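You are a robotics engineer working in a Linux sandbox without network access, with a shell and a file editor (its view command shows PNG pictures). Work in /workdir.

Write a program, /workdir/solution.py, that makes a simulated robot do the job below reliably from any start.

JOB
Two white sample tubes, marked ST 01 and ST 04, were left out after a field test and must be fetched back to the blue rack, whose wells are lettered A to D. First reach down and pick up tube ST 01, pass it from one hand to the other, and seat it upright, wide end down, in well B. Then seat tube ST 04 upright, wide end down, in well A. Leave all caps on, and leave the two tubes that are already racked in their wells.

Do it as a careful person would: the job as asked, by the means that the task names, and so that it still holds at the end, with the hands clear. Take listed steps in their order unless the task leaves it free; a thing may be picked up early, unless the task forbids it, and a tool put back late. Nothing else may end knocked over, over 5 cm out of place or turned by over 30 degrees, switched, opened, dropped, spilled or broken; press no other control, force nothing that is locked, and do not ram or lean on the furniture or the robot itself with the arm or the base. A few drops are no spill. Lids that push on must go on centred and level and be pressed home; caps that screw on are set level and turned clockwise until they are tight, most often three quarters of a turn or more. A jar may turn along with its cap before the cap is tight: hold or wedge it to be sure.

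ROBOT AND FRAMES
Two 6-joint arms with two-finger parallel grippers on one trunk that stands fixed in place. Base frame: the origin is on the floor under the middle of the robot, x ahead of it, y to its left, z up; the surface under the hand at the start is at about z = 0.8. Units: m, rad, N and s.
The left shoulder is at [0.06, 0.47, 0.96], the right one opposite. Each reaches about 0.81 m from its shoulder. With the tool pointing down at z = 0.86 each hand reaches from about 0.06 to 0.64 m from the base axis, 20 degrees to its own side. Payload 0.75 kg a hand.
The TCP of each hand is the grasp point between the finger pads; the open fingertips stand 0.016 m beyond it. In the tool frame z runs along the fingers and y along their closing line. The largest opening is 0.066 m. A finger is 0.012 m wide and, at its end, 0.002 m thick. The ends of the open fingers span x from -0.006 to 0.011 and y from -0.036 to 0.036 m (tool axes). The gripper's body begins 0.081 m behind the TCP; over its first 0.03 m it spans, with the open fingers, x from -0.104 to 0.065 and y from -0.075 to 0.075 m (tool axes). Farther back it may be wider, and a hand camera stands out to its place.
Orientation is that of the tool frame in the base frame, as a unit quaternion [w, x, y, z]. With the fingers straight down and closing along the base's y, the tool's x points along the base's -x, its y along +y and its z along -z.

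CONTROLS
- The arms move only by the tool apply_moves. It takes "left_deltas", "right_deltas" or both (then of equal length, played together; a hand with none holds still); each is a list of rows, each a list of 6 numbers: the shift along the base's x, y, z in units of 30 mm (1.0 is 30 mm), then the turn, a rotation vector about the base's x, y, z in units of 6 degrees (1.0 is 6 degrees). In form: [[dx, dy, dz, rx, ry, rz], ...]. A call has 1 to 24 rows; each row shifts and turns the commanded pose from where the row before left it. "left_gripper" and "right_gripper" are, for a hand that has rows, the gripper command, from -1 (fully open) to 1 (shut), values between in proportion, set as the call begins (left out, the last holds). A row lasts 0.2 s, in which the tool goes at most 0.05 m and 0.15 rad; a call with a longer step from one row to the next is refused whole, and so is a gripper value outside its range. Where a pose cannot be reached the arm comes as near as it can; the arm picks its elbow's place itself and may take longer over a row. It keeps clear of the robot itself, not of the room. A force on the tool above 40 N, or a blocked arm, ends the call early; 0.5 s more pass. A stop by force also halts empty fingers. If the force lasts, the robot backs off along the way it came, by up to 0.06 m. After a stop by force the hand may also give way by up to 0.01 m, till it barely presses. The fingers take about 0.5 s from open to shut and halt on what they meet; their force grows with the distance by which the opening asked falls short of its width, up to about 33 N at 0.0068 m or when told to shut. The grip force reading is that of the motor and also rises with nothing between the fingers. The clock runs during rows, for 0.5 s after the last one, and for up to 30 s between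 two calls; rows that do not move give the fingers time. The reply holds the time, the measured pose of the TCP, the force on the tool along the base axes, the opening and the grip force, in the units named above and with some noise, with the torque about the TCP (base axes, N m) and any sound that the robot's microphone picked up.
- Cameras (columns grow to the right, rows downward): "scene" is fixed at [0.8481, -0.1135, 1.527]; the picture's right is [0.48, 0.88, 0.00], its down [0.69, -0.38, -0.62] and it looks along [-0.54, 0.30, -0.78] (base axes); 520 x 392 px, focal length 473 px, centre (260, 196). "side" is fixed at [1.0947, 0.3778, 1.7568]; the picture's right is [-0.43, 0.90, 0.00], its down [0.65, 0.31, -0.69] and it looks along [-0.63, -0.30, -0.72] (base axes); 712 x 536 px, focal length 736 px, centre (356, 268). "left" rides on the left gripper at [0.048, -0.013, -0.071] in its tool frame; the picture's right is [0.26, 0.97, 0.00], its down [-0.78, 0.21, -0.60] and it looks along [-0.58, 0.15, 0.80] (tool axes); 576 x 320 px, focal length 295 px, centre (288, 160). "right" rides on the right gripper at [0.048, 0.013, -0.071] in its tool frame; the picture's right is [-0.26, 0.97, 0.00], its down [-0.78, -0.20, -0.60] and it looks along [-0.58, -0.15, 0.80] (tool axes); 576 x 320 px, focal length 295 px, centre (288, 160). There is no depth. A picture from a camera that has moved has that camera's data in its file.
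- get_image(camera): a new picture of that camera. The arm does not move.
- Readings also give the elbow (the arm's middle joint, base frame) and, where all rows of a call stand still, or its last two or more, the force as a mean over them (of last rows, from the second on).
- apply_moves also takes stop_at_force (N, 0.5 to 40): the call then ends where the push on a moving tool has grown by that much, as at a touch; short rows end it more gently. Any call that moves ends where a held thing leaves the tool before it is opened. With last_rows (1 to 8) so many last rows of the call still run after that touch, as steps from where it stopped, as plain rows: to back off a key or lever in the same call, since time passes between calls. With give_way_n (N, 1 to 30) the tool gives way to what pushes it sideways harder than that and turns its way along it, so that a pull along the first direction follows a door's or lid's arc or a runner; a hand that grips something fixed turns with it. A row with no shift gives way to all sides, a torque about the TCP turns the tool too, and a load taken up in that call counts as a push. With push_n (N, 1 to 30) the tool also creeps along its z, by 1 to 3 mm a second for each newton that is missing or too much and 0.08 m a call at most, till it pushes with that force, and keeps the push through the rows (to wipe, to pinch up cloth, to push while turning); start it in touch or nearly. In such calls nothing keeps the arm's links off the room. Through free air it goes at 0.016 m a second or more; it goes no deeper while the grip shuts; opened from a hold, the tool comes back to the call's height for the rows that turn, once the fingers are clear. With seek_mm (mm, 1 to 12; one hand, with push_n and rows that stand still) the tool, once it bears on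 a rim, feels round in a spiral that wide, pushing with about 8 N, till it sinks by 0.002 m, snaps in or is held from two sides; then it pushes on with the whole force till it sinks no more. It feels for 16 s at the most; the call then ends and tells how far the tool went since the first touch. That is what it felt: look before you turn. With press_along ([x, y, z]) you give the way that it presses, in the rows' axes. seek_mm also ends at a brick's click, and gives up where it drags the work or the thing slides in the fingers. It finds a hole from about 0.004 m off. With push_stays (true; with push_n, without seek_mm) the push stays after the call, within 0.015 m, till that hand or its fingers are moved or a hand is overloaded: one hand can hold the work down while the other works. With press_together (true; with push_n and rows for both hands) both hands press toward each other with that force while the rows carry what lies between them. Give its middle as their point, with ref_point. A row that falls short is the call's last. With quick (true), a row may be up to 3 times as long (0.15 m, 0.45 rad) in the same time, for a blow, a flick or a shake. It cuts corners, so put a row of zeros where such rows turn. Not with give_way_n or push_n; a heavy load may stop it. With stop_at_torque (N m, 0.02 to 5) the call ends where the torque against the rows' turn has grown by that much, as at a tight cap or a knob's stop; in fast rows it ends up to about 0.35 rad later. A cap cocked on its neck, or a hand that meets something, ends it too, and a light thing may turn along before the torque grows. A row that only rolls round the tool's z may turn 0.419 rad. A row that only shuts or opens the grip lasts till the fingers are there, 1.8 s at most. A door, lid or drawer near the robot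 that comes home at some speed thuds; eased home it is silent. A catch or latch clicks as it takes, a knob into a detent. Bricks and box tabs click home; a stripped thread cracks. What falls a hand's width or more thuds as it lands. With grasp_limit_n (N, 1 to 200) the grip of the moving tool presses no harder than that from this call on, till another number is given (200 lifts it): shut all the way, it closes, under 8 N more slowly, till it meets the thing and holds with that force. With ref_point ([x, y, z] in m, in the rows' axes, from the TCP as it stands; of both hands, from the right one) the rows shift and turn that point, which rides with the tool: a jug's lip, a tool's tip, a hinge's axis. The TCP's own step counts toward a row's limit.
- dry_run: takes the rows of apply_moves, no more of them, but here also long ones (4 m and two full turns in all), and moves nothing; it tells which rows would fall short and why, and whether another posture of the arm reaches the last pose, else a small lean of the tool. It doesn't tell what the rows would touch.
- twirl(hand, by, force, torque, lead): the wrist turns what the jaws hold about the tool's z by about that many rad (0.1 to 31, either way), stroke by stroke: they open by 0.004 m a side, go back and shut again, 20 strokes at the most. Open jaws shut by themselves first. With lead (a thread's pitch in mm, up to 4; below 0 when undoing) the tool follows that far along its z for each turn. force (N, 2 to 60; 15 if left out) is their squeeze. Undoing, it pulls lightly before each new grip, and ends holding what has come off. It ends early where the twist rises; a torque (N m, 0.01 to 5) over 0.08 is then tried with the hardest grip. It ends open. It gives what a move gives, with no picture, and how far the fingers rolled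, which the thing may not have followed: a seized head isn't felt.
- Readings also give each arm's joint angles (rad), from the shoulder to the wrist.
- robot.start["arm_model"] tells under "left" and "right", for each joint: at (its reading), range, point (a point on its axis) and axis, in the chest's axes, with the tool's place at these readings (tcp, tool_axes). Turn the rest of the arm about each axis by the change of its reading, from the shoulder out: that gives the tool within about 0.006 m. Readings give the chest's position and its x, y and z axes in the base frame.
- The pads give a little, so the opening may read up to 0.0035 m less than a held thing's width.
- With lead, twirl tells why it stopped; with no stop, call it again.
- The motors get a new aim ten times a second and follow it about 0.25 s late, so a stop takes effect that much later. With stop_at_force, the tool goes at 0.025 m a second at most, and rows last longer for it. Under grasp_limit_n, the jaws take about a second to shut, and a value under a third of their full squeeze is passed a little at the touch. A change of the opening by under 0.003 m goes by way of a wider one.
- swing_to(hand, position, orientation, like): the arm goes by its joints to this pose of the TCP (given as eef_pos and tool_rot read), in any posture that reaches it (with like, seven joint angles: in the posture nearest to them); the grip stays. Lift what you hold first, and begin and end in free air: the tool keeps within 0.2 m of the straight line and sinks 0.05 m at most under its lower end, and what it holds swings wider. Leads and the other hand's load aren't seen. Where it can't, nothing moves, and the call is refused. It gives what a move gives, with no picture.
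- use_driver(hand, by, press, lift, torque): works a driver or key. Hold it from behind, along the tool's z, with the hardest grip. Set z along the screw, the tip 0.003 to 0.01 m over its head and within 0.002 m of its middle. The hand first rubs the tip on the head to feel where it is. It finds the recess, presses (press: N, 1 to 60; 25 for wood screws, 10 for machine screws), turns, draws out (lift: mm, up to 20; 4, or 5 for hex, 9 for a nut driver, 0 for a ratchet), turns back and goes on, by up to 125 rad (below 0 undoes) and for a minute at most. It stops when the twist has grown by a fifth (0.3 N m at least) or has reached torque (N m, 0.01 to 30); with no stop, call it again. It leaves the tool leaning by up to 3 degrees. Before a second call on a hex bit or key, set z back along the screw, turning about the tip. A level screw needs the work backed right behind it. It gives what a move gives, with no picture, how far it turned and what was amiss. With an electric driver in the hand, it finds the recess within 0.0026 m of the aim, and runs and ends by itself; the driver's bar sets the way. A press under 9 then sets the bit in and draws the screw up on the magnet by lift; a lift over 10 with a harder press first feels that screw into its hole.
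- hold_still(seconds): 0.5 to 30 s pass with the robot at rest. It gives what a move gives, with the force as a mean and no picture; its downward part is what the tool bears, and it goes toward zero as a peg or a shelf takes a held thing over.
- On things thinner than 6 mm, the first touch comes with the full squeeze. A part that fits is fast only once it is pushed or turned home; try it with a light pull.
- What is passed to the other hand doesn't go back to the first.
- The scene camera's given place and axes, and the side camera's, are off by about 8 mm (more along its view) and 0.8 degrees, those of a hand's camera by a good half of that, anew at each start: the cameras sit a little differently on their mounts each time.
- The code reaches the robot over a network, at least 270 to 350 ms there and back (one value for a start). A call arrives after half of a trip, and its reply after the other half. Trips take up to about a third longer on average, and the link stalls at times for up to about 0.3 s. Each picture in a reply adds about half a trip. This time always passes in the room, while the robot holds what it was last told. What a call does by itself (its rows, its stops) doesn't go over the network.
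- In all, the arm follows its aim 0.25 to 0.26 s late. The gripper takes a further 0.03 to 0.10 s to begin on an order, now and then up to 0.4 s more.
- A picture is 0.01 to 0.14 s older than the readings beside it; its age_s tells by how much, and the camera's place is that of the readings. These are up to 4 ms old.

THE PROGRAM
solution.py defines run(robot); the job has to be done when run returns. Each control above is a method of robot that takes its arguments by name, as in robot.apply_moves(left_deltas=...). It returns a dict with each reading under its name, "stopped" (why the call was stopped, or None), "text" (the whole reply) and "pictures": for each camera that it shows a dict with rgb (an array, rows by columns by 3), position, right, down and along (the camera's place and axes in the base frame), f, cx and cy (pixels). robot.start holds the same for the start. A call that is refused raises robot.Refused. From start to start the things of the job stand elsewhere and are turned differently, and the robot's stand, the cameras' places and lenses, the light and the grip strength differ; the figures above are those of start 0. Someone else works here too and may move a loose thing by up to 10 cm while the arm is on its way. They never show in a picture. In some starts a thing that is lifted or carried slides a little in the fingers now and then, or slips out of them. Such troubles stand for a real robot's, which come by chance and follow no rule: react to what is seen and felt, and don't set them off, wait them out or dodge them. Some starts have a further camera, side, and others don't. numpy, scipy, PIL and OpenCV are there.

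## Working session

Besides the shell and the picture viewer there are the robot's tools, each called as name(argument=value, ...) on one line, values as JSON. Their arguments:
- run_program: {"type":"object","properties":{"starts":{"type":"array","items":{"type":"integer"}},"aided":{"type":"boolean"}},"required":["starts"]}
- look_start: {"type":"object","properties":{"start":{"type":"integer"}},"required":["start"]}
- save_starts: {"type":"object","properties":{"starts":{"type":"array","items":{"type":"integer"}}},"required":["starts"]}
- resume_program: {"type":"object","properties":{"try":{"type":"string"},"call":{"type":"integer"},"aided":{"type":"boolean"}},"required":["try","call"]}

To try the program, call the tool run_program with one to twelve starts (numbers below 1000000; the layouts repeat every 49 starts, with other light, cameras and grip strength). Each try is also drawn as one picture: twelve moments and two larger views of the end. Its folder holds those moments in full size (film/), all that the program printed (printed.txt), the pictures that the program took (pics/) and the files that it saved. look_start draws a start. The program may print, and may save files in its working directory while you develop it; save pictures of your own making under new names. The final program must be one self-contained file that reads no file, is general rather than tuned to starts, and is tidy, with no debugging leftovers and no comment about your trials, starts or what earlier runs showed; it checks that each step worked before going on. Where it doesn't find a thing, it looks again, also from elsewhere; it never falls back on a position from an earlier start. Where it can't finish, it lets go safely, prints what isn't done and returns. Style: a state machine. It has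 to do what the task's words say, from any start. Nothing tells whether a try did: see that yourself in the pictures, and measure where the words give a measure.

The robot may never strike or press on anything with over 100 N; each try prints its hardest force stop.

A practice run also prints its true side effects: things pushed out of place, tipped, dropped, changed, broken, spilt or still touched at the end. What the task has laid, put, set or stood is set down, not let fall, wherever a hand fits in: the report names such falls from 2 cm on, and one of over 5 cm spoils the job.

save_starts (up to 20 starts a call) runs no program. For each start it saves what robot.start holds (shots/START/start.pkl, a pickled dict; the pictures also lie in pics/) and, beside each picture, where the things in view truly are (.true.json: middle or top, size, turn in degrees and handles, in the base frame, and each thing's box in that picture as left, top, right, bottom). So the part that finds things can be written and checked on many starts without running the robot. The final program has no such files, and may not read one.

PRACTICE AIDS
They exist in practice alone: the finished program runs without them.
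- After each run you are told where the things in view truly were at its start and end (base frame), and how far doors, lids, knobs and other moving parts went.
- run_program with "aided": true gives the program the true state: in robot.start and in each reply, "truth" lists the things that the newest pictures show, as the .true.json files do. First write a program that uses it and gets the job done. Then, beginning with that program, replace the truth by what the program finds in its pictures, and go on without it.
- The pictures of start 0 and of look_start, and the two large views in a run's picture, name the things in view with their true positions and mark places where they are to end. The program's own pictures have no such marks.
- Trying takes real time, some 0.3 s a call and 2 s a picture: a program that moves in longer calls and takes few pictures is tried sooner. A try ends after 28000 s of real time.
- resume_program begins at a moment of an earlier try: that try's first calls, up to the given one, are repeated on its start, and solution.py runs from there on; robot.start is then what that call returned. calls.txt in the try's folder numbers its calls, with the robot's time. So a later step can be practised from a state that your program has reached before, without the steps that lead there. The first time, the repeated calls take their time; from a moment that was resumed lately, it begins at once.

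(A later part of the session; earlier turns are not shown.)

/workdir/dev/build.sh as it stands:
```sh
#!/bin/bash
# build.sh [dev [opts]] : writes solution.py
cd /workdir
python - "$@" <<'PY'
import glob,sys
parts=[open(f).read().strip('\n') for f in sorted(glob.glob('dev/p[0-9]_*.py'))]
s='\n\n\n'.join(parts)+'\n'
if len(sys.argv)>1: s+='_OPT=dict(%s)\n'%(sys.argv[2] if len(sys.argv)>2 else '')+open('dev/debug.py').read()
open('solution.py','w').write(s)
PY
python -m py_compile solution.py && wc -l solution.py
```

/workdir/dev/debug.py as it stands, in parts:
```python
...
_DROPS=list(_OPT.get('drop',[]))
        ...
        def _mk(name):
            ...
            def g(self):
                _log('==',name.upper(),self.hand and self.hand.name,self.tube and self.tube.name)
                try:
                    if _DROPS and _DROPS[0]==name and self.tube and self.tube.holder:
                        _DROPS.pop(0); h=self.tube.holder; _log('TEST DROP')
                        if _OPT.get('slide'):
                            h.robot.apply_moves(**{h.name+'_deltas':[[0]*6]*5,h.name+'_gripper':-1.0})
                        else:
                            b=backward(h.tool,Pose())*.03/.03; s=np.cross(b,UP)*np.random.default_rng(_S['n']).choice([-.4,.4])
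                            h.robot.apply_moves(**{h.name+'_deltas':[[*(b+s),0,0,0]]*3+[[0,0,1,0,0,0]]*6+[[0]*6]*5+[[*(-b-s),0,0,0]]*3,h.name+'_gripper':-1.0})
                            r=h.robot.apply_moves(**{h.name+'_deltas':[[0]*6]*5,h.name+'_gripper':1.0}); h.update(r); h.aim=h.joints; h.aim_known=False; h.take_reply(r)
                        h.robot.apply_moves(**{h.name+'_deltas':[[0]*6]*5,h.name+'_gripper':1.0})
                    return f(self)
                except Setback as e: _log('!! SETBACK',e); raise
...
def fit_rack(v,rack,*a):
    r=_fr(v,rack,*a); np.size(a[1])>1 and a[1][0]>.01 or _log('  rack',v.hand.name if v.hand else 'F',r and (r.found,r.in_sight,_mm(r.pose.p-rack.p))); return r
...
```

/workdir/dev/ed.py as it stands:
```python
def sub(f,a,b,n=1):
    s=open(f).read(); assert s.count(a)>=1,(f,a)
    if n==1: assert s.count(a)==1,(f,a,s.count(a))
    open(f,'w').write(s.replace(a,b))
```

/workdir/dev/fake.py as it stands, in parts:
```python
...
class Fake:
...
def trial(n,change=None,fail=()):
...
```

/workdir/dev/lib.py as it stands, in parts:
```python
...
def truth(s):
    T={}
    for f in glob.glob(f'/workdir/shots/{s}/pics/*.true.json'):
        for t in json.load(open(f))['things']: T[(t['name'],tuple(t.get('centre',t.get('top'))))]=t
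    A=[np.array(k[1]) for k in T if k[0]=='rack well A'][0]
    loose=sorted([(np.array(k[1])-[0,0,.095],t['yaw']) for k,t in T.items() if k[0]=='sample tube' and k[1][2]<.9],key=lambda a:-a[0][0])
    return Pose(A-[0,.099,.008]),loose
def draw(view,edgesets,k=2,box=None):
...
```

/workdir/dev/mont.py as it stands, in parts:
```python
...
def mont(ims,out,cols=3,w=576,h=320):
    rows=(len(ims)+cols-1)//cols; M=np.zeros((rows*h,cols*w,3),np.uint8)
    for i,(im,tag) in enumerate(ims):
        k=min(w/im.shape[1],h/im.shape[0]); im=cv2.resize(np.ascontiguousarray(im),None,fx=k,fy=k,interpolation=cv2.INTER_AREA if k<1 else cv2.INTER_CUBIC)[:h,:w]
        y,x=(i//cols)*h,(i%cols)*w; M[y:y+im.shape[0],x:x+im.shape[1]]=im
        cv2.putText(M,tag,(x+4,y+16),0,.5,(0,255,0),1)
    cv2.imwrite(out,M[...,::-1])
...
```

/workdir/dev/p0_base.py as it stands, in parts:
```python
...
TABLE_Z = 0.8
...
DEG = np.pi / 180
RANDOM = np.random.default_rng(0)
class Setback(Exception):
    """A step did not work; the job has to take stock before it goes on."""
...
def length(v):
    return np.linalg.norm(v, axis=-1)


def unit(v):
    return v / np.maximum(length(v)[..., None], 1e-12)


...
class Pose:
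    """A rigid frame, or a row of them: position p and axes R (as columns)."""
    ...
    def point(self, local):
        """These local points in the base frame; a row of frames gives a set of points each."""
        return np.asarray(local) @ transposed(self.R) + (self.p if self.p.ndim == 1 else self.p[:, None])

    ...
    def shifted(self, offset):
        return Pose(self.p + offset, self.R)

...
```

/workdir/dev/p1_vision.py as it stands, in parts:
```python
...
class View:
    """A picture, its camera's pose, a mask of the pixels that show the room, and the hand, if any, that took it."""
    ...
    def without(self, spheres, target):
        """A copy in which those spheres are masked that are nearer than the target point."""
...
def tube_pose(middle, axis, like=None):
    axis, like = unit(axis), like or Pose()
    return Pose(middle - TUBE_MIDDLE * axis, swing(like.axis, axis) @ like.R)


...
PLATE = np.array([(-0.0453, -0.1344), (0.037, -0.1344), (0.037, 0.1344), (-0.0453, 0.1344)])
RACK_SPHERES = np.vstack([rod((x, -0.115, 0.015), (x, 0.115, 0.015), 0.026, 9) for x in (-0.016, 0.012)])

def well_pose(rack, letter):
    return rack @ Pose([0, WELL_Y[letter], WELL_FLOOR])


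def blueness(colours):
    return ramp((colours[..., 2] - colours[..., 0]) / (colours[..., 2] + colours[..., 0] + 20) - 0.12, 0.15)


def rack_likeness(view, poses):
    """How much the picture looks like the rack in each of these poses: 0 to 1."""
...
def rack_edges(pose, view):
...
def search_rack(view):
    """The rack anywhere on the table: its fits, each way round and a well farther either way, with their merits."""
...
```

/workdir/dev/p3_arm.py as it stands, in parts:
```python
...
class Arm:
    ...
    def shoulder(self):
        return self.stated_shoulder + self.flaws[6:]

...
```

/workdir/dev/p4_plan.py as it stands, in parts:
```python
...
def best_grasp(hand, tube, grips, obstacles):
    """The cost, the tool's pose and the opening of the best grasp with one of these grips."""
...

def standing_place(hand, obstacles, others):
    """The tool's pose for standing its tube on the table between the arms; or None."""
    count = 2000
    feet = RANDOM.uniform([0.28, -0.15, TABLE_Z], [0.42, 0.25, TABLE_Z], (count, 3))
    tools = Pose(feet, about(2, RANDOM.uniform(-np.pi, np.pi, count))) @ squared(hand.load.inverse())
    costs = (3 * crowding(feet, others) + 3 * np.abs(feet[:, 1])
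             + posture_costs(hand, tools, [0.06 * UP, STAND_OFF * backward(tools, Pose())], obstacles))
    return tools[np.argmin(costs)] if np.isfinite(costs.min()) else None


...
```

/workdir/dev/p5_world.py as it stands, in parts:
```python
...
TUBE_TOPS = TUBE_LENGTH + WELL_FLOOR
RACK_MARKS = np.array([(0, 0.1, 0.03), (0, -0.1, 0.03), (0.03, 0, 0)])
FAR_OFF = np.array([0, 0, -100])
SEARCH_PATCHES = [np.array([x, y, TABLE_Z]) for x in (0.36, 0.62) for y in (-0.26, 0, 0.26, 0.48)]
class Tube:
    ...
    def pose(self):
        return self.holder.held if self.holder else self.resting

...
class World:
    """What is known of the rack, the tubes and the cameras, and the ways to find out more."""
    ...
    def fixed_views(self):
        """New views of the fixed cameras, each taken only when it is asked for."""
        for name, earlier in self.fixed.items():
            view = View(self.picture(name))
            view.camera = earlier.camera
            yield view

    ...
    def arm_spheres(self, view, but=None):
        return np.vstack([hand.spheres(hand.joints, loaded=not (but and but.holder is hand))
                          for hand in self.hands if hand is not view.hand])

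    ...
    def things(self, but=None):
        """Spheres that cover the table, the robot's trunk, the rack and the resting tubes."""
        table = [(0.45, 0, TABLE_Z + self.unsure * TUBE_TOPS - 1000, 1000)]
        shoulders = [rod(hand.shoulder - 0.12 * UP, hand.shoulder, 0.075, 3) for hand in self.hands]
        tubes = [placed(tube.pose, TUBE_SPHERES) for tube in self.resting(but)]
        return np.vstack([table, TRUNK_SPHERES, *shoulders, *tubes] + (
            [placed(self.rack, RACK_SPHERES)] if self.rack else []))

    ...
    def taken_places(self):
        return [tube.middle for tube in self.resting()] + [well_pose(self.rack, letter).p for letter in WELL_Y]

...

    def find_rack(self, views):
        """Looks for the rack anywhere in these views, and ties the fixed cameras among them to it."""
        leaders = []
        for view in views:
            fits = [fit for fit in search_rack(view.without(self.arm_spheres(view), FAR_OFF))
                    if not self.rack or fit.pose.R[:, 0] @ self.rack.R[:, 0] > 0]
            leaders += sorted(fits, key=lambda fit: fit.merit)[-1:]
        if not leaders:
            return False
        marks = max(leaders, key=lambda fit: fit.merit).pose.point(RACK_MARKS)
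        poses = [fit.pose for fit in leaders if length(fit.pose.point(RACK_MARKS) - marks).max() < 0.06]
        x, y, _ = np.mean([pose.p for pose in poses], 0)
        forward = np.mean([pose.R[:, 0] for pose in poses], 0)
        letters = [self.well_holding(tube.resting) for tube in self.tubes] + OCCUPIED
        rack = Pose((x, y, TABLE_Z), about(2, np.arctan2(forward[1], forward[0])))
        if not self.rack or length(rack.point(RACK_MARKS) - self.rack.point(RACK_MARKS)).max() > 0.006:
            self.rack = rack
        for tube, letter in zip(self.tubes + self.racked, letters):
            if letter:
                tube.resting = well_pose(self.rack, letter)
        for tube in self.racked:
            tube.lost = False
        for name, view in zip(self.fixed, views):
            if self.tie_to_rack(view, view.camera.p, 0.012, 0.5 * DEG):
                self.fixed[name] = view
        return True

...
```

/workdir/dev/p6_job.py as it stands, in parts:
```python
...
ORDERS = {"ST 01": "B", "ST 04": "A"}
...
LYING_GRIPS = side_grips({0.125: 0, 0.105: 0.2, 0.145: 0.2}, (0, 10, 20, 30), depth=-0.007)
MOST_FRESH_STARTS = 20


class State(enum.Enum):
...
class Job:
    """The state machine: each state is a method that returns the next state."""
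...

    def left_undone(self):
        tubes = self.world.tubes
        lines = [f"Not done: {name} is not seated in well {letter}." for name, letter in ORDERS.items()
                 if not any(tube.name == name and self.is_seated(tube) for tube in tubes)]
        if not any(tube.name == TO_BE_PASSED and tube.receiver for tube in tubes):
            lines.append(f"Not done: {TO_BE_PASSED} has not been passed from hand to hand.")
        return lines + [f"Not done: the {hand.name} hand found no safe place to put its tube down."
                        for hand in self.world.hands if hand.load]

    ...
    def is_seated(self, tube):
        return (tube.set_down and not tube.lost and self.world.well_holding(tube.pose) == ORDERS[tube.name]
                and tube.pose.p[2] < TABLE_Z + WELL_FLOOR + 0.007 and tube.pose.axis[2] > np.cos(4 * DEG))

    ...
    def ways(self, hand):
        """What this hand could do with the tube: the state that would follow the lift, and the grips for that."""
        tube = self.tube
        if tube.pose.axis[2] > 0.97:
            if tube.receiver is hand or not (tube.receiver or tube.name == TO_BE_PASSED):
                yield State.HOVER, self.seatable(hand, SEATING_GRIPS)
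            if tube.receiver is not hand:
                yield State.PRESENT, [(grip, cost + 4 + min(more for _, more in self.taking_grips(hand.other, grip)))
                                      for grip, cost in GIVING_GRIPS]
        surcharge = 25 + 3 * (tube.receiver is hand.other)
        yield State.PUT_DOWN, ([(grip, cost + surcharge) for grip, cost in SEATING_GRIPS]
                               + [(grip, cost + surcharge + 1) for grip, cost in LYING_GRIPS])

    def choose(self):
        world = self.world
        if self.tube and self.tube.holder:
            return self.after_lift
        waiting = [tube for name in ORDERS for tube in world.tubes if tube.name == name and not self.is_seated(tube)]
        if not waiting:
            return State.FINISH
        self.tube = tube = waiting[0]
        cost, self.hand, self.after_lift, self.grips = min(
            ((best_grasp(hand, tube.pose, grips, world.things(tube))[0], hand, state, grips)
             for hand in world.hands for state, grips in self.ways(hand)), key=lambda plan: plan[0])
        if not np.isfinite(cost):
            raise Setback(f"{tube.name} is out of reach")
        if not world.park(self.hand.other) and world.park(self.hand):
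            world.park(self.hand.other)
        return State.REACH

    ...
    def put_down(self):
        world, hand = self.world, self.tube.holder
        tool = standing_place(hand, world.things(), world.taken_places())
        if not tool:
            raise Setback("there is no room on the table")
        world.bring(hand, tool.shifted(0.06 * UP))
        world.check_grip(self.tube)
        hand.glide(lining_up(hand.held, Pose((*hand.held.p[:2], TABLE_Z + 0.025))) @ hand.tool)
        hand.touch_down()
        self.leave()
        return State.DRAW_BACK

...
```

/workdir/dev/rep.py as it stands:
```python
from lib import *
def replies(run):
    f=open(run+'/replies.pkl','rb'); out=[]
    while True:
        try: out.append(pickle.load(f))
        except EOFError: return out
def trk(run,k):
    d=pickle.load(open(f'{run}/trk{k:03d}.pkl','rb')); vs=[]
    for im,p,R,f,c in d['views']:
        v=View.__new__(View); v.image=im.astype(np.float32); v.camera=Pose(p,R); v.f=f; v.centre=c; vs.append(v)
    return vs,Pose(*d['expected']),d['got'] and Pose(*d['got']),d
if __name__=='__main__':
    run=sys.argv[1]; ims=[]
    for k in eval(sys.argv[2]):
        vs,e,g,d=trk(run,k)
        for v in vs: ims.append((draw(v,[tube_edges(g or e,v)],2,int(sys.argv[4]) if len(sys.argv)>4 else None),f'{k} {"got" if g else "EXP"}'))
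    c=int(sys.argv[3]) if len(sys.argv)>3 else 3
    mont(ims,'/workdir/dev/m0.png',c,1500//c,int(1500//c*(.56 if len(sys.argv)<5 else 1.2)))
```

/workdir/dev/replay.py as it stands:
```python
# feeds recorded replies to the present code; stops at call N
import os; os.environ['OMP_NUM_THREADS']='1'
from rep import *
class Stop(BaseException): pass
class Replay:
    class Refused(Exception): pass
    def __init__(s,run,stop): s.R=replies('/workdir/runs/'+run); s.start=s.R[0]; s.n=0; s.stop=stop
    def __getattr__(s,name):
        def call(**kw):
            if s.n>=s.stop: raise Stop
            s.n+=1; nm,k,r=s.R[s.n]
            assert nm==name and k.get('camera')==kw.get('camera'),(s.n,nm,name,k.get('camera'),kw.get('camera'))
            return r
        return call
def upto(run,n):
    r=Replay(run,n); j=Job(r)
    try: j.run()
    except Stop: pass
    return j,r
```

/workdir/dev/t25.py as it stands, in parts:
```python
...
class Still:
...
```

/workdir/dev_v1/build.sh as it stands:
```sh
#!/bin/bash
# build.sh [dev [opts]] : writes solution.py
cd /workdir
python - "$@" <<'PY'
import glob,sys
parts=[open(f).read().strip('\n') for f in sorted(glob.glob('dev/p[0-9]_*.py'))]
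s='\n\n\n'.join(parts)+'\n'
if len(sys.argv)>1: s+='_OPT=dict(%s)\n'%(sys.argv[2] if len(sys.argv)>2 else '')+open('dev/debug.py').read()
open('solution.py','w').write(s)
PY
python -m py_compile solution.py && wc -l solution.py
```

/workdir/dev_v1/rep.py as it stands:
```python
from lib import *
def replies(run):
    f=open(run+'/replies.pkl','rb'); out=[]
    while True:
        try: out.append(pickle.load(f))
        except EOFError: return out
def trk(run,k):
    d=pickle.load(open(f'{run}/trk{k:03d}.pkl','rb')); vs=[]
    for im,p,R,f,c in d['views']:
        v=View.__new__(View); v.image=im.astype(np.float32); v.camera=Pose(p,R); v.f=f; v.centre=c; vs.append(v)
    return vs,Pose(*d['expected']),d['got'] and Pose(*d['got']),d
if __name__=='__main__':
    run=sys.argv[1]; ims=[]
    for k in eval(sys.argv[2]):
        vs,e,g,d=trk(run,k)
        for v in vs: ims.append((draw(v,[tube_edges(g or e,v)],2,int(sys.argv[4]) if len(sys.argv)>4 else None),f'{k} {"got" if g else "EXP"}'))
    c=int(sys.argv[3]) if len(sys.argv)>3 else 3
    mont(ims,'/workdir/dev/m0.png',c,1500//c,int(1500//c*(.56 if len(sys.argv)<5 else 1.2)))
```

```bash
cd /workdir/dev; cat > t29.py <<'E'
from replay import *
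j,r=upto('017_start999999',81); w=j.world
v=View(r.R[82][2]['pictures']['scene']); v.camera=w.fixed['scene'].camera; v=v.without(w.arm_spheres(v),FAR_OFF)
print(w.rack.p)
fits=search_rack(v)
for f in fits: print(np.round(f.pose.p,3),np.round(f.pose.R[0,0],2),f.found,f.in_sight,round(f.merit,1),np.round(rack_likeness(v,f.pose[None]),2))
f=fit_rack(v,w.rack,v.camera.p,.004,.3*DEG); print(f and (f.pose.p,f.found,f.in_sight,rack_likeness(v,f.pose[None])))
mont([(draw(v,[rack_edges(w.rack,v)],3,50),'old'),(draw(v,[rack_edges(w.rack.shifted(np.array([0,-.066,0])),v)],3,50),'new')],'m0.png',2,500,500)
E
python t29.py
```

```text
Could not bring the tube over its well: something is no longer in its place
[ 0.53665152 -0.10351226  0.8       ]
[ 0.536 -0.169  0.802] 1.0 20 33 17.9 [0.19]
[ 0.537 -0.104  0.803] 1.0 26 46 17.0 [0.3]
(array([ 0.53675527, -0.10314826,  0.80156903]), 27, 45, array([0.29736668], dtype=float32))
```

View /workdir/dev/m0.png

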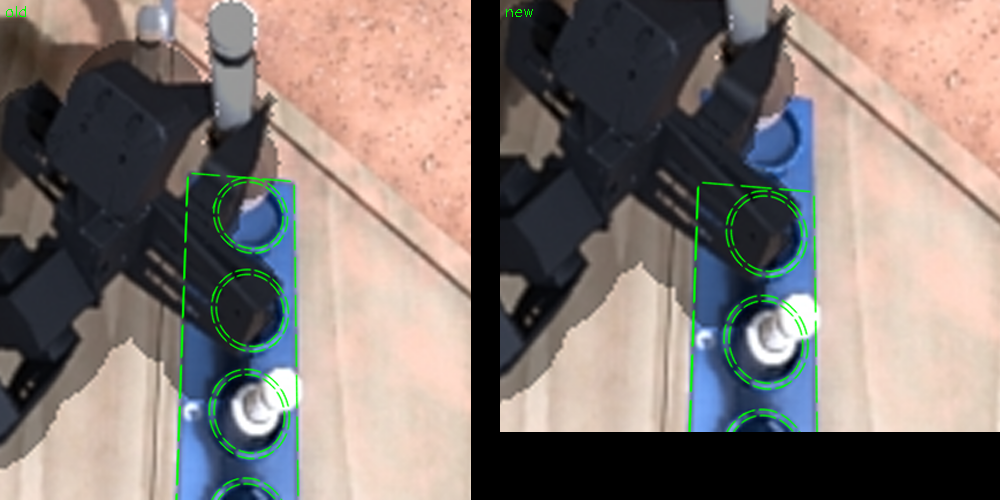

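```bash
cd /workdir/dev; cat > t30.py <<'E'
from t25 import *
out=[]
for n in sorted(int(d) for d in os.listdir('../shots'))[int(sys.argv[1])::2]:
    r=Still(n,0); w=World(r); rack,loose=truth(n)
    for k,v in enumerate(w.fixed_views()):
        fits=sorted(search_rack(v.without(w.arm_spheres(v),FAR_OFF)),key=lambda f:-f.merit)
        if not fits: out.append((n,k,0,0,0)); continue
        m=fits[0].pose.point(RACK_MARKS); riv=[f.merit for f in fits if length(f.pose.point(RACK_MARKS)-m).max()>.03]
        out.append((n,k,fits[0].merit,fits[0].merit-max(riv,default=0),1000*length(m-rack.point(RACK_MARKS)).max()))
o=np.array(out)
for k in (0,1):
    p=o[o[:,1]==k]; print(k,np.round(np.median(p[:,2:],0)),np.round(p[np.argsort(p[:,3])[:7]]).astype(int)[:,[0,2,3,4]].tolist(),'wrong',np.round(p[p[:,4]>50]).tolist())
E
python t30.py 0 & python t30.py 1; wait
```

```text
0 [155.  68.  16.] [[54, 101, 23, 13], [46, 150, 55, 19], [52, 164, 55, 20], [14, 142, 55, 23], [2, 139, 55, 20], [40, 142, 56, 14], [99999, 170, 58, 13]] wrong []
1 [164.  77.   9.] [[100001, 144, 37, 7], [36, 128, 37, 12], [16, 125, 41, 7], [10, 152, 44, 14], [5000, 130, 53, 8], [50, 158, 57, 4], [48, 166, 59, 11]] wrong []
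0 [158.  72.  11.] [[999999, 59, 35, 15], [37, 97, 40, 17], [21, 153, 47, 19], [53, 155, 56, 16], [59, 160, 57, 7], [31, 146, 58, 17], [100000, 136, 58, 7]] wrong []
1 [162.  77.  10.] [[1002, 96, 12, 11], [500001, 96, 18, 4], [31, 110, 25, 13], [3, 115, 30, 11], [900000, 140, 42, 4], [41, 140, 42, 6], [17, 106, 52, 8]] wrong [[51.0, 1.0, 76.0, 76.0, 69.0]]
```

```bash
cd /workdir/dev; python - <<'E'
from ed import sub
sub('p5_world.py','''        leaders = []
        for view in views:
            fits = [fit for fit in search_rack(view.without(self.arm_spheres(view), FAR_OFF))
                    if not self.rack or fit.pose.R[:, 0] @ self.rack.R[:, 0] > 0]
            leaders += sorted(fits, key=lambda fit: fit.merit)[-1:]
        if not leaders:
            return False
        marks = max(leaders, key=lambda fit: fit.merit).pose.point(RACK_MARKS)
        poses = [fit.pose for fit in leaders if length(fit.pose.point(RACK_MARKS) - marks).max() < 0.06]
''','''        fits = [fit for fit in map(self.rack_in, views) if fit]
        if not fits:
            return False
        best = max(fits, key=lambda fit: fit.merit)
        poses = [fit.pose for fit in fits if rack_gap(fit.pose, best.pose) < 0.05]
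''')
sub('p5_world.py','length(rack.point(RACK_MARKS) - self.rack.point(RACK_MARKS)).max() > 0.006','rack_gap(rack, self.rack) > 0.006')
sub('p5_world.py','''    def find_rack(self, views):
''','''    def rack_in(self, view):
        """The fit of the rack that clearly beats all others in a view, or None; its known place is favoured."""
        fits = search_rack(view.without(self.arm_spheres(view), FAR_OFF))
        if self.rack:
            fits = [fit for fit in fits if fit.pose.R[:, 0] @ self.rack.R[:, 0] > 0]
            for fit in fits:
                fit.merit += 35 * (rack_gap(fit.pose, self.rack) < 0.02)
        best = max(fits, key=lambda fit: fit.merit, default=None)
        rivals = [fit.merit for fit in fits if rack_gap(fit.pose, best.pose) > 0.03]
        return best if best and best.merit > max(rivals + [25]) + 15 else None

    def find_rack(self, views):
''')
sub('p5_world.py','''RACK_MARKS = np.array([(0, 0.1, 0.03), (0, -0.1, 0.03), (0.03, 0, 0)])
''','')
sub('p1_vision.py','''RACK_SPHERES = np.vstack(''','''RACK_MARKS = np.array([(0, 0.1, 0.03), (0, -0.1, 0.03), (0.03, 0, 0)])
RACK_SPHERES = np.vstack(''')
sub('p1_vision.py','''def blueness(colours):''','''def rack_gap(a, b):
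    """How far apart two poses of the rack are."""
    return length(a.point(RACK_MARKS) - b.point(RACK_MARKS)).max()


def blueness(colours):''')
E
./build.sh dev "drop=['hover']"
```

```text
2054 solution.py
```

run_program(starts=[47,48,3,7], aided=true)

```text
start 47: the program ran to its end; ended at 562 s after 339 calls; force stops 0; side effects: none; picture: runs/018_start47/film.png
truly, at the start (base frame, m): sample tube middle [0.549, 0.171, 0.895], turned -81.0 degrees; rack well B top [0.584, -0.082, 0.808], turned -90.0 degrees; sample tube middle [0.338, 0.088, 0.895], turned 129.0 degrees; rack well A top [0.584, -0.016, 0.808], turned -90.0 degrees; tube cap middle [0.338, 0.088, 0.986], turned 129.0 degrees; tube cap middle [0.549, 0.171, 0.986], turned -81.0 degrees; tube cap middle [0.584, -0.148, 0.995], turned -80.0 degrees; tube cap middle [0.584, -0.214, 0.995], turned -105.0 degrees; sample tube middle [0.584, -0.148, 0.903], turned -80.0 degrees; sample tube middle [0.584, -0.214, 0.903], turned -105.0 degrees; blue tube rack middle [0.58, -0.115, 0.819], turned -90.0 degrees; crust crumb middle [0.555, 0.209, 0.804], turned -71.0 degrees; crust crumb middle [0.569, 0.237, 0.804], turned -37.0 degrees
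truly, at the end (base frame, m): sample tube middle [0.584, -0.083, 0.903], turned 160.0 degrees; rack well B top [0.584, -0.082, 0.808], turned -90.0 degrees; sample tube middle [0.585, -0.016, 0.903], turned -16.0 degrees; rack well A top [0.584, -0.016, 0.808], turned -90.0 degrees; tube cap middle [0.584, -0.214, 0.995], turned -105.0 degrees; tube cap middle [0.584, -0.148, 0.995], turned -80.0 degrees; sample tube middle [0.584, -0.214, 0.903], turned -105.0 degrees; tube cap middle [0.584, -0.083, 0.995], turned 160.0 degrees; crust crumb middle [0.604, 0.321, 0.804], turned 0.0 degrees; crust crumb middle [0.569, 0.237, 0.804], turned -37.0 degrees; sample tube middle [0.584, -0.148, 0.903], turned -80.0 degrees; crust crumb middle [0.555, 0.209, 0.804], turned -71.0 degrees; grey rock core middle [0.595, -0.551, 0.809], turned -90.0 degrees; brown rock core middle [0.595, -0.591, 0.809], turned -90.0 degrees
truly, parts that move: tester power switch turns from 0 (shut) to 18 (open) degrees: -0 at the start, -0 to -0 on the way, -0 at the end
Could not bring the tube over its well: the tube has left the right hand
Both tubes are seated in their wells.

start 48: the program ran to its end; ended at 481 s after 322 calls; force stops 0; side effects: none; picture: runs/018_start48/film.png
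truly, at the start (base frame, m): sample tube middle [0.589, 0.294, 0.895], turned -170.0 degrees; rack well B top [0.534, -0.082, 0.808], turned -90.0 degrees; sample tube middle [0.358, 0.146, 0.895], turned -5.0 degrees; rack well A top [0.534, -0.016, 0.808], turned -90.0 degrees; tube cap middle [0.358, 0.146, 0.986], turned -5.0 degrees; tube cap middle [0.589, 0.294, 0.986], turned -170.0 degrees; tube cap middle [0.534, -0.148, 0.995], turned -80.0 degrees; tube cap middle [0.534, -0.214, 0.995], turned -105.0 degrees; crust crumb middle [0.519, 0.237, 0.804], turned -37.0 degrees; crust crumb middle [0.505, 0.209, 0.804], turned -71.0 degrees; sample tube middle [0.534, -0.148, 0.903], turned -80.0 degrees; crust crumb middle [0.554, 0.321, 0.804], turned 0.0 degrees; crust crumb middle [0.557, 0.365, 0.804], turned -38.0 degrees; crust crumb middle [0.564, 0.212, 0.803], turned 82.0 degrees; crust crumb middle [0.584, 0.248, 0.804], turned 28.0 degrees; sample tube middle [0.534, -0.214, 0.903], turned -105.0 degrees
truly, at the end (base frame, m): sample tube middle [0.536, -0.08, 0.903], turned -2.0 degrees; rack well B top [0.534, -0.082, 0.808], turned -90.0 degrees; sample tube middle [0.532, -0.017, 0.903], turned -151.0 degrees; rack well A top [0.534, -0.016, 0.808], turned -90.0 degrees; tube cap middle [0.534, -0.214, 0.995], turned -105.0 degrees; tube cap middle [0.534, -0.148, 0.995], turned -80.0 degrees; sample tube middle [0.534, -0.214, 0.903], turned -105.0 degrees; crust crumb middle [0.557, 0.365, 0.804], turned -38.0 degrees; crust crumb middle [0.554, 0.321, 0.804], turned 0.0 degrees; tube cap middle [0.536, -0.08, 0.995], turned -2.0 degrees; crust crumb middle [0.519, 0.237, 0.804], turned -37.0 degrees; sample tube middle [0.534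, -0.148, 0.903], turned -80.0 degrees; crust crumb middle [0.505, 0.209, 0.804], turned -71.0 degrees; grey rock core middle [0.545, -0.551, 0.809], turned -90.0 degrees; crust crumb middle [0.584, 0.248, 0.804], turned 28.0 degrees; brown rock core middle [0.545, -0.591, 0.809], turned -90.0 degrees
truly, parts that move: tester power switch turns from 0 (shut) to 18 (open) degrees: -0 at the start, -0 to -0 on the way, -0 at the end; green test button slides from 0 (shut) to 4 (open) mm: -0 at the start, -0 to -0 on the way, -0 at the end; vent valve turns from 0 (shut) to 90 (open) degrees: 0 at the start, 0 to 0 on the way, 0 at the end; tester lid turns from 0 (shut) to 100 (open) degrees: -0 at the start, -0 to -0 on the way, -0 at the end
Could not bring the tube over its well: the tube has left the right hand
Both tubes are seated in their wells.

start 3: the program ran to its end; ended at 217 s after 106 calls; force stops 0; side effects: none; picture: runs/018_start3/film.png
truly, at the start (base frame, m): sample tube middle [0.579, 0.148, 0.895], turned 119.0 degrees; rack well B top [0.534, -0.082, 0.808], turned -90.0 degrees; sample tube middle [0.316, 0.088, 0.895], turned -82.0 degrees; rack well A top [0.534, -0.016, 0.808], turned -90.0 degrees; tube cap middle [0.534, -0.148, 0.995], turned -80.0 degrees; tube cap middle [0.316, 0.088, 0.986], turned -82.0 degrees; tube cap middle [0.534, -0.214, 0.995], turned -105.0 degrees; sample tube middle [0.534, -0.148, 0.903], turned -80.0 degrees; sample tube middle [0.534, -0.214, 0.903], turned -105.0 degrees; gravel stone middle [0.487, 0.776, 0.805], turned 44.0 degrees; blue tube rack middle [0.53, -0.115, 0.819], turned -90.0 degrees; gravel stone middle [0.497, 0.79, 0.803], turned -33.0 degrees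; pebble middle [0.496, 0.813, 0.804], turned -47.0 degrees; gravel stone middle [0.493, 0.839, 0.805], turned -20.0 degrees; gravel stone middle [0.486, 0.866, 0.804], turned 48.0 degrees; pebble middle [0.517, 0.793, 0.804], turned -64.0 degrees
truly, at the end (base frame, m): sample tube middle [0.323, 0.029, 0.816], turned -30.0 degrees; rack well B top [0.534, -0.082, 0.808], turned -90.0 degrees; sample tube middle [0.316, 0.088, 0.895], turned -82.0 degrees; rack well A top [0.534, -0.016, 0.808], turned -90.0 degrees; tube cap middle [0.316, 0.088, 0.986], turned -82.0 degrees; tube cap middle [0.349, 0.116, 0.812], turned -29.0 degrees; tube cap middle [0.534, -0.148, 0.995], turned -80.0 degrees; tube cap middle [0.534, -0.214, 0.995], turned -105.0 degrees; sample tube middle [0.534, -0.148, 0.903], turned -80.0 degrees; sample tube middle [0.534, -0.214, 0.903], turned -105.0 degrees; blue tube rack middle [0.53, -0.115, 0.819], turned -90.0 degrees; crust crumb middle [0.505, 0.209, 0.804], turned -71.0 degrees
truly, parts that move: tester lid turns from 0 (shut) to 100 (open) degrees: -0 at the start, -0 to -0 on the way, -0 at the end
Could not bring the tube over its well: the tube has left the right hand
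Could not choose the next tube and the hand for it: ST 01 is out of reach
Could not choose the next tube and the hand for it: ST 01 is out of reach
Could not choose the next tube and the hand for it: ST 01 is out of reach
Could not choose the next tube and the hand for it: ST 01 is out of reach
Could not choose the next tube and the hand for it: ST 01 is out of reach
Could not choose the next tube and the hand for it: ST 01 is out of reach
Could not choose the next tube and the hand for it: ST 01 is out of reach
Could not choose the next tube and the hand for it: ST 01 is out of reach
Could not choose the next tube and the hand for it: ST 01 is out of reach
Could not choose the next tube and the hand for it: ST 01 is out of reach
Could not choose the next tube and the hand for it: ST 01 is out of reach
Could not choose the next tube and the hand for it: ST 01 is out of reach
Could not choose the next tube and the hand for it: ST 01 is out of reach
Could not choose the next tube and the hand for it: ST 01 is out of reach
Could not choose the next tube and the hand for it: ST 01 is out of reach
Could not choose the next tube and the hand for it: ST 01 is out of reach
Could not choose the next tube and the hand for it: ST 01 is out of reach
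Could not choose the next tube and the hand for it: ST 01 is out of reach
Could not choose the next tube and the hand for it: ST 01 is out of reach
Not done: ST 01 is not seated in well B.
Not done: ST 04 is not seated in well A.

start 7: the program ran to its end; ended at 474 s after 296 calls; force stops 0; side effects: none; picture: runs/018_start7/film.png
truly, at the start (base frame, m): sample tube middle [0.616, 0.197, 0.895], turned -58.0 degrees; rack well B top [0.534, -0.082, 0.808], turned -90.0 degrees; sample tube middle [0.449, 0.069, 0.895], turned 141.0 degrees; rack well A top [0.534, -0.016, 0.808], turned -90.0 degrees; tube cap middle [0.449, 0.069, 0.986], turned 141.0 degrees; tube cap middle [0.534, -0.148, 0.995], turned -80.0 degrees; tube cap middle [0.534, -0.214, 0.995], turned -105.0 degrees; sample tube middle [0.534, -0.148, 0.903], turned -80.0 degrees; sample tube middle [0.534, -0.214, 0.903], turned -105.0 degrees; blue tube rack middle [0.53, -0.115, 0.819], turned -90.0 degrees; tube cap middle [0.616, 0.197, 0.986], turned -58.0 degrees; crust crumb middle [0.505, 0.209, 0.804], turned -71.0 degrees; crust crumb middle [0.519, 0.237, 0.804], turned -37.0 degrees; crust crumb middle [0.614, 0.138, 0.803], turned -87.0 degrees; crust crumb middle [0.677, 0.041, 0.803], turned 41.0 degrees; crust crumb middle [0.564, 0.212, 0.803], turned 82.0 degrees
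truly, at the end (base frame, m): sample tube middle [0.533, -0.083, 0.903], turned 65.0 degrees; rack well B top [0.534, -0.082, 0.808], turned -90.0 degrees; sample tube middle [0.534, -0.016, 0.903], turned 96.0 degrees; rack well A top [0.534, -0.016, 0.808], turned -90.0 degrees; tube cap middle [0.534, -0.214, 0.995], turned -105.0 degrees; tube cap middle [0.534, -0.148, 0.995], turned -80.0 degrees; sample tube middle [0.534, -0.214, 0.903], turned -105.0 degrees; tube cap middle [0.533, -0.083, 0.995], turned 65.0 degrees; crust crumb middle [0.557, 0.365, 0.804], turned -38.0 degrees; crust crumb middle [0.554, 0.321, 0.804], turned 0.0 degrees; sample tube middle [0.534, -0.148, 0.903], turned -80.0 degrees; crust crumb middle [0.519, 0.237, 0.804], turned -37.0 degrees; crust crumb middle [0.505, 0.209, 0.804], turned -71.0 degrees; grey rock core middle [0.545, -0.551, 0.809], turned -90.0 degrees; crust crumb middle [0.584, 0.248, 0.804], turned 28.0 degrees; crust crumb middle [0.564, 0.212, 0.803], turned 82.0 degrees
Could not bring the tube over its well: the tube has left the right hand
Both tubes are seated in their wells.
```

```bash
cd /workdir/dev; cat t24.py; python - <<'E'
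from ed import sub
sub('p6_job.py','''        surcharge = 25 + 3 * (tube.receiver is hand.other)
''','''        surcharge = DETOUR_COST + 3 * (tube.receiver is hand.other)
''')
sub('p6_job.py','''MOST_FRESH_STARTS = 20
''','''DETOUR_COST = 25  # of standing a tube on the table to grasp it anew
MOST_FRESH_STARTS = 20
''')
sub('p6_job.py','''    def choose(self):
        world = self.world
        if self.tube and self.tube.holder:
            return self.after_lift
        waiting = [tube for name in ORDERS for tube in world.tubes if tube.name == name and not self.is_seated(tube)]
        if not waiting:
            return State.FINISH
        self.tube = tube = waiting[0]
        cost, self.hand, self.after_lift, self.grips = min(
            ((best_grasp(hand, tube.pose, grips, world.things(tube))[0], hand, state, grips)
             for hand in world.hands for state, grips in self.ways(hand)), key=lambda plan: plan[0])
        if not np.isfinite(cost):
            raise Setback(f"{tube.name} is out of reach")
''','''    def plan(self, tube, only=None):
        """Makes it this tube's turn and settles on the cheapest way to go on with it; gives the cost."""
        self.tube = tube
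        cost, self.hand, self.after_lift, self.grips = min(
            ((float(best_grasp(hand, tube.pose, grips, self.world.things(tube))[0]), hand, state, grips)
             for hand in self.world.hands for state, grips in self.ways(hand) if only in (None, state)),
            key=lambda plan: plan[0])
        return cost

    def must_make_room(self, first, second):
        """Whether the second tube hinders the first so much that it is safer to stand it aside."""
        hindered = self.plan(first)
        second.lost = True
        gain = hindered - self.plan(first)
        second.lost = False
        return gain > self.plan(second, State.PUT_DOWN) - DETOUR_COST + 1.5 + self.fresh_starts / 4

    def choose(self):
        world, waiting = self.world, self.waiting()
        if self.tube and self.tube.holder:
            return self.after_lift
        if not waiting:
            return State.FINISH
        if not (len(waiting) > 1 and self.must_make_room(*waiting) or np.isfinite(self.plan(waiting[0]))):
            raise Setback(f"{waiting[0].name} is out of reach")
''')
sub('p6_job.py','''    def left_undone(self):
''','''    def waiting(self):
        """The tubes that are still to be seated, in their order."""
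        return [tube for name in ORDERS for tube in self.world.tubes if tube.name == name and not self.is_seated(tube)]

    def left_undone(self):
''')
sub('p6_job.py','''        tool = standing_place(hand, world.things(), world.taken_places())
''','''        aside = self.tube is not self.waiting()[0]
        tool = standing_place(hand, world.things(), world.taken_places(), aside * hand.shoulder[1] / 2)
''')
sub('p4_plan.py','''def standing_place(hand, obstacles, others):
    """The tool's pose for standing its tube on the table between the arms; or None."""
    count = 2000
    feet = RANDOM.uniform([0.28, -0.15, TABLE_Z], [0.42, 0.25, TABLE_Z], (count, 3))''','''def standing_place(hand, obstacles, others, y):
    """The tool's pose for standing its tube on the table in front of the robot, near this y; or None."""
    count = 2000
    feet = RANDOM.uniform([0.28, -0.2, TABLE_Z], [0.42, 0.32, TABLE_Z], (count, 3))''')
sub('p4_plan.py','3 * np.abs(feet[:, 1])','3 * np.abs(feet[:, 1] - y)')
E
cat > t31.py <<'E'
from fake import *
def st3(w):
    w.tubes[0].resting=tube_pose(np.array([.323,.029,.816])+.03*unit(np.array([.026,.087,-.004])),np.array([.026,.087,-.004])); return 'st3'
def near(x,y):
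    def f(w): w.tubes[1].resting=Pose(well_pose(w.rack,'B').p*[1,1,0]+[x,y,TABLE_Z]); return 'near %s %s'%(x,y)
    return f
if sys.argv[1]=='0':
    trial(3,st3)
    for x,y in ((-.08,0),(-.08,.04),(-.1,-.04),(-.08,.08),(-.12,.02)): trial(7,near(x,y))
else:
    for x,y in ((0,.13),(-.05,.12),(-.15,-.02),(-.18,0),(-.14,.05),(-.11,.09)): trial(7,near(x,y))
E
(python t31.py 0 & python t31.py 1; wait) | sed -e 's/q3 [-0-9]* q4 [-0-9]* //g' -e 's/obs az[-0-9]* el[0-9]* d[0-9.]*//g' | cut -c1-260
```

```text
from fake import *
rng=np.random.default_rng(int(sys.argv[2]))
def moved(w):
    while True:
        k=rng.integers(3); a=rng.uniform(0,2*np.pi); d=rng.uniform(.05,.1)*np.array([np.cos(a),np.sin(a),0])
        rack=w.rack.shifted(d*(k==2)); ps=[t.resting.shifted(d*(k==i)) for i,t in enumerate(w.tubes)]
        if k==2: rack=rack@Pose(R=about(2,rng.normal()*10*DEG))
        l=[rack.local(p.p) for p in ps]
        if length(ps[0].p-ps[1].p)>.05 and all(abs(q[0]+.004)>.065 or abs(q[1])>.158 for q in l): break
    w.rack=rack
    for t,p in zip(w.tubes,ps): t.resting=p
    return 'mv%d %s %s r%s'%(k,np.round(ps[0].p[:2],2),np.round(ps[1].p[:2],2),np.round(rack.p[:2],2))
def fallen(w):
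    while True:
        k=rng.integers(2); p=lying(rng.uniform(.25,.65),rng.uniform(-.2,.35),rng.uniform(-np.pi,np.pi)); s=placed(p,TUBE_SPHERES)
        o=np.vstack([placed(w.rack,RACK_SPHERES),placed(w.tubes[1-k].pose,TUBE_SPHERES)])
        if (cdist(s[:,:3],o[:,:3])-o[:,3]-s[:,3:]).min()>0: break
    w.tubes[k].resting=p; return 'fl%d %s yaw %.0f'%(k,np.round(p.at(.125)[:2],2),np.arctan2(*p.axis[1::-1])/DEG)
for i in range(int(sys.argv[3])):
    n=int(rng.integers(49)); m=sys.argv[1]
    if m=='m': trial(n,moved)
    if m=='l': trial(n,fallen)
    if m=='f': trial(n,fail=['grasp','graspH','in','grasp','in'])
7 near 0 0.13 11s rows 623 w27 dq 0.11 fs0 near 47 20 l h157 p15 c107 z0.96 | r h91 p22 c23 z0.94 | S c23 st0.53  | l h127 p22 c78 z0.93 | S c38 st0.55  
3 st3 18s rows 1031 w42 dq 0.11 fs2 near -10 21 r h127 p22 c60 z0.93 | l h130 p20 c6 z0.82 | r h157 p15 c59 z0.96 | l h90 p29 c18 z0.96 | S c34 st0.57  | l h128 p8 c73 z0.93 | S c34 st0.52  
7 near -0.05 0.12 11s rows 726 w27 dq 0.11 fs0 near 32 18 l h157 p15 c115 z0.96 | r h91 p15 c28 z0.95 | S c21 st0.48  | l h127 p22 c80 z0.93 | S c38 st0.55  
7 near -0.08 0 19s rows 902 w38 dq 0.11 fs2 near 36 21 r h127 p22 c70 z0.93 | r h127 p22 c98 z0.93 | l h157 p15 c115 z0.96 | r h91 p22 c23 z0.96 | S c23 st0.54  | l h126 p29 c111 z0.93 | S c37 st0.55  
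7 near -0.15 -0.02 16s rows 888 w34 dq 0.11 fs1 near 36 21 l h127 p22 c98 z0.93 | l h157 p15 c90 z0.96 | r h91 p22 c23 z0.96 | S c23 st0.54  | l h126 p29 c111 z0.93 | S c37 st0.55  
7 near -0.08 0.04 13s rows 865 w33 dq 0.11 fs1 near 36 20 r h127 p22 c59 z0.93 | l h157 p15 c115 z0.96 | r h90 p29 c18 z0.97 | S c23 st0.54  | l h128 p8 c73 z0.93 | S c39 st0.55  
7 near -0.18 0 13s rows 815 w33 dq 0.10 fs1 near 42 21 l h127 p22 c98 z0.93 | l h157 p15 c100 z0.96 | r h91 p22 c23 z0.95 | S c23 st0.54  | l h126 p29 c111 z0.93 | S c37 st0.55  
7 near -0.14 0.05 13s rows 806 w25 dq 0.11 fs1 near 54 21 l h127 p22 c98 z0.93 | l h157 p15 c95 z0.96 | r h91 p22 c23 z0.96 | S c23 st0.54  | l h126 p29 c111 z0.93 | S c37 st0.55  
7 near -0.11 0.09 14s rows 810 w32 dq 0.11 fs1 near 42 20 l h127 p22 c98 z0.93 | l h157 p15 c108 z0.96 | r h91 p22 c23 z0.95 | S c23 st0.51  | l h127 p22 c98 z0.93 | S c38 st0.55  
7 near -0.1 -0.04 37s rows 1654 w56 dq 0.11 fs7 near 26 21 r h127 p22 c73 z0.93 | r h127 p22 c98 z0.93 | r h127 p22 c98 z0.93 | r h127 p22 c98 z0.93 | r h127 p22 c98 z0.93 | r h127 p22 c98 z0.93 | r h127 p22 c98 z0.93 | l h157 p15 c115 z0.96 | r h91 p22 c23 z0
7 near -0.08 0.08 18s rows 1008 w40 dq 0.11 fs2 near 21 21 r h127 p22 c68 z0.93 | l h127 p22 c98 z0.93 | l h157 p22 c112 z0.96 | r h91 p22 c22 z0.98 | S c23 st0.54  | l h126 p29 c111 z0.93 | S c37 st0.55  
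7 near -0.12 0.02 13s rows 821 w30 dq 0.10 fs1 near 38 21 l h127 p22 c98 z0.93 | l h157 p15 c90 z0.96 | r h91 p22 c24 z0.95 | S c23 st0.54  | l h126 p29 c111 z0.93 | S c37 st0.55  
```

```bash
cd /workdir/dev; python - <<'E'
from ed import sub
sub('p6_job.py','''        aside = self.tube is not self.waiting()[0]
        tool = standing_place(hand, world.things(), world.taken_places(), aside * hand.shoulder[1] / 2)
''','''        y = 0 if self.tube is self.waiting()[0] else world.rack.point([0, 0.35, 0])[1]
        tool = standing_place(hand, world.things(), world.taken_places(), y)
''')
E
cat > t32.py <<'E'
from fake import *
for n in range(int(sys.argv[1]),49,2):
    f=Fake(n); j=Job(f); w=j.world; w.rack,loose=truth(n); w.unsure=False
    for t,(p,_),nm in zip(w.tubes,loose,ORDERS): t.resting=Pose(p); t.name=nm; t.lost=False
    for t,l in zip(w.racked,'CD'): t.resting=well_pose(w.rack,l); t.lost=False
    a,b=w.tubes; T=time.time(); h=j.plan(a); b.lost=True; g=h-j.plan(a); b.lost=False; c=j.plan(b,State.PUT_DOWN)-25
    if g>.3: print(n,'cost %.1f gain %.2f aside %.2f cpu %.1f'%(h,g,c,time.time()-T),np.round(a.pose.p[:2],2),np.round(b.pose.p[:2],2),np.round(w.rack.p[:2],2))
E
(python t31.py 0 & (python t32.py 0; python t32.py 1); wait) | sed -e 's/q3 [-0-9]* q4 [-0-9]* //g' -e 's/obs az[-0-9]* el[0-9]* d[0-9.]*//g' | cut -c1-160
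```

```text
3 st3 17s rows 1005 w40 dq 0.11 fs2 near -10 21 r h127 p22 c60 z0.93 | l h109 p10 c7 z0.82 | r h157 p22 c128 z0.96 | l h90 p29 c17 z0.95 | S c27 st0.56  | l h12
7 near -0.08 0 13s rows 888 w34 dq 0.11 fs1 near 52 21 r h127 p22 c70 z0.93 | l h157 p15 c115 z0.96 | r h91 p22 c23 z0.98 | S c23 st0.54  | l h127 p22 c98 z0.93
7 near -0.08 0.04 13s rows 842 w34 dq 0.10 fs1 near 48 20 r h127 p22 c59 z0.93 | l h157 p15 c115 z0.96 | r h91 p22 c23 z1.00 | S c23 st0.51  | l h127 p22 c98 z0
7 near -0.1 -0.04 14s rows 812 w25 dq 0.11 fs1 near 49 21 r h127 p22 c73 z0.93 | l h157 p15 c115 z0.96 | r h91 p22 c23 z0.96 | S c23 st0.54  | l h126 p29 c111 z
7 near -0.08 0.08 15s rows 863 w30 dq 0.09 fs1 near 94 21 r h127 p22 c68 z0.93 | l h157 p15 c113 z0.96 | r h91 p22 c23 z0.95 | S c23 st0.54  | l h126 p29 c111 z
7 near -0.12 0.02 14s rows 854 w36 dq 0.11 fs1 near 46 20 l h127 p22 c98 z0.93 | l h157 p15 c89 z0.96 | r h91 p22 c23 z0.96 | S c23 st0.53  | l h127 p22 c98 z0.
0 cost 7.1 gain 0.42 aside 0.07 cpu 3.6 [0.52 0.24] [0.44 0.08] [ 0.53 -0.12]
2 cost 7.6 gain 0.90 aside 0.15 cpu 3.7 [0.54 0.14] [0.47 0.07] [ 0.53 -0.12]
6 cost 7.5 gain 0.61 aside 0.05 cpu 3.1 [0.54 0.28] [0.42 0.05] [ 0.58 -0.12]
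14 cost 8.0 gain 1.23 aside 0.01 cpu 3.4 [0.61 0.2 ] [0.44 0.05] [ 0.53 -0.12]
16 cost 8.7 gain 2.08 aside 0.06 cpu 3.2 [0.54 0.17] [0.44 0.03] [ 0.53 -0.12]
20 cost 7.2 gain 0.54 aside 0.06 cpu 3.5 [0.54 0.16] [0.44 0.07] [ 0.53 -0.12]
22 cost 7.1 gain 0.44 aside 0.03 cpu 3.5 [0.56 0.17] [0.43 0.12] [ 0.53 -0.12]
7 cost 7.3 gain 0.54 aside 0.07 cpu 3.6 [0.62 0.2 ] [0.45 0.07] [ 0.53 -0.12]
9 cost 7.1 gain 0.52 aside 0.14 cpu 3.8 [0.53 0.17] [0.4  0.13] [ 0.53 -0.12]
13 cost 8.3 gain 1.59 aside 0.03 cpu 3.6 [0.57 0.13] [0.35 0.02] [ 0.53 -0.12]
17 cost 7.6 gain 0.93 aside 0.04 cpu 3.4 [0.5  0.17] [0.37 0.04] [ 0.53 -0.12]
33 cost 7.8 gain 0.56 aside 0.51 cpu 3.6 [0.56 0.36] [0.42 0.3 ] [ 0.58 -0.06]
37 cost 7.5 gain 0.56 aside 0.01 cpu 3.3 [0.6  0.17] [0.38 0.05] [ 0.58 -0.12]
41 cost 8.2 gain 1.20 aside 0.06 cpu 3.4 [0.61 0.24] [0.42 0.09] [ 0.53 -0.06]
43 cost 7.8 gain 0.99 aside 0.03 cpu 3.3 [0.57 0.17] [0.36 0.04] [ 0.53 -0.12]
45 cost 7.5 gain 0.51 aside 0.28 cpu 3.7 [0.56 0.22] [0.42 0.18] [ 0.53 -0.06]
```

```bash
cd /workdir/dev; python - <<'E'
from ed import sub
sub('p6_job.py','- DETOUR_COST + 1.5 + self.fresh_starts / 4','- DETOUR_COST + 2.5 + self.fresh_starts / 4')
sub('debug.py',"if _DROPS and _DROPS[0]==name and self.tube and self.tube.holder:","if _DROPS and self.tube and self.tube.holder and _DROPS[0] in (name,name+self.tube.name[-1]):")
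E
./build.sh dev "drop=['present','hover4']"; cd ..;  python dev/dig.py 018 | cut -c1-420
```

```text
2072 solution.py
/018_start3 99.0s real 521 cpu 118 pics 66 align [] err max 0.0 grips 14 156 | GRAS:trk11r GRAS:trk12r HOVE:#65 TEST DROP HOVE:#66 TEXT heard: thud, thud HOVE:#67 !! SETBACK the tube has left the right hand SURV:TILT#69[0.323, 0.029, 0.816]93 SURV:moved#70 SURV:moved#70 CHOO:#70 !! SETBACK ST 01 is out of reach CHOO:#72 !! SETBACK ST 01 is out of reach CHOO:#74 !! SETBACK ST 01 is out of reach CHOO:#76 !! SETBACK ST 
018_start47 561.1s real 1261 cpu 83 pics 137 align [3, 4] err max 0.9 grips 138 152 172 138 166 137 | HOVE:#61 TEST DROP HOVE:#62 TEXT heard: thud HOVE:#63 !! SETBACK the tube has left the right hand SURV:TILT#66[0.296, 0.014, 0.816]93 SURV:TILT#66[0.39, 0.236, 0.816]93 SURV:moved#67 SURV:moved#67 SURV:moved#67 SURV:moved#67 LIFT:TILT#95[0.297, 0.014, 0.868]93 HOVE: #144 REFUSED swing_to it found no way there; nothin
018_start48 480.2s real 1154 cpu 69 pics 136 align [5, 3] err max 1.5 grips 136 16 164 147 143 | HOVE:#66 TEST DROP HOVE:#67 TEXT heard: thud HOVE:#68 !! SETBACK the tube has left the right hand SURV:TILT#71[0.299, 0.08, 0.816]93 SURV:moved#72 SURV:moved#72 LIFT:TILT#102[0.3, 0.081, 0.866]92 PUT_:TILT#108[0.261, -0.036, 0.89]103 PUT_: #108 REFUSED swing_to it found no way there; nothing moved [68.5, 18.9, 0.0, 103.3,
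/018_start7 473.5s real 1102 cpu 72 pics 128 align [4, 3] err max 1.8 grips 134 16 169 146 14 | HOVE:#65 TEST DROP HOVE:#66 TEXT heard: thud HOVE: #67 !! SETBACK the tube has left the right hand SURV:TILT#70[0.358, 0.146, 0.816]93 SURV:moved#71 SURV:moved#71 LIFT:TILT#101[0.358, 0.147, 0.866]92
```

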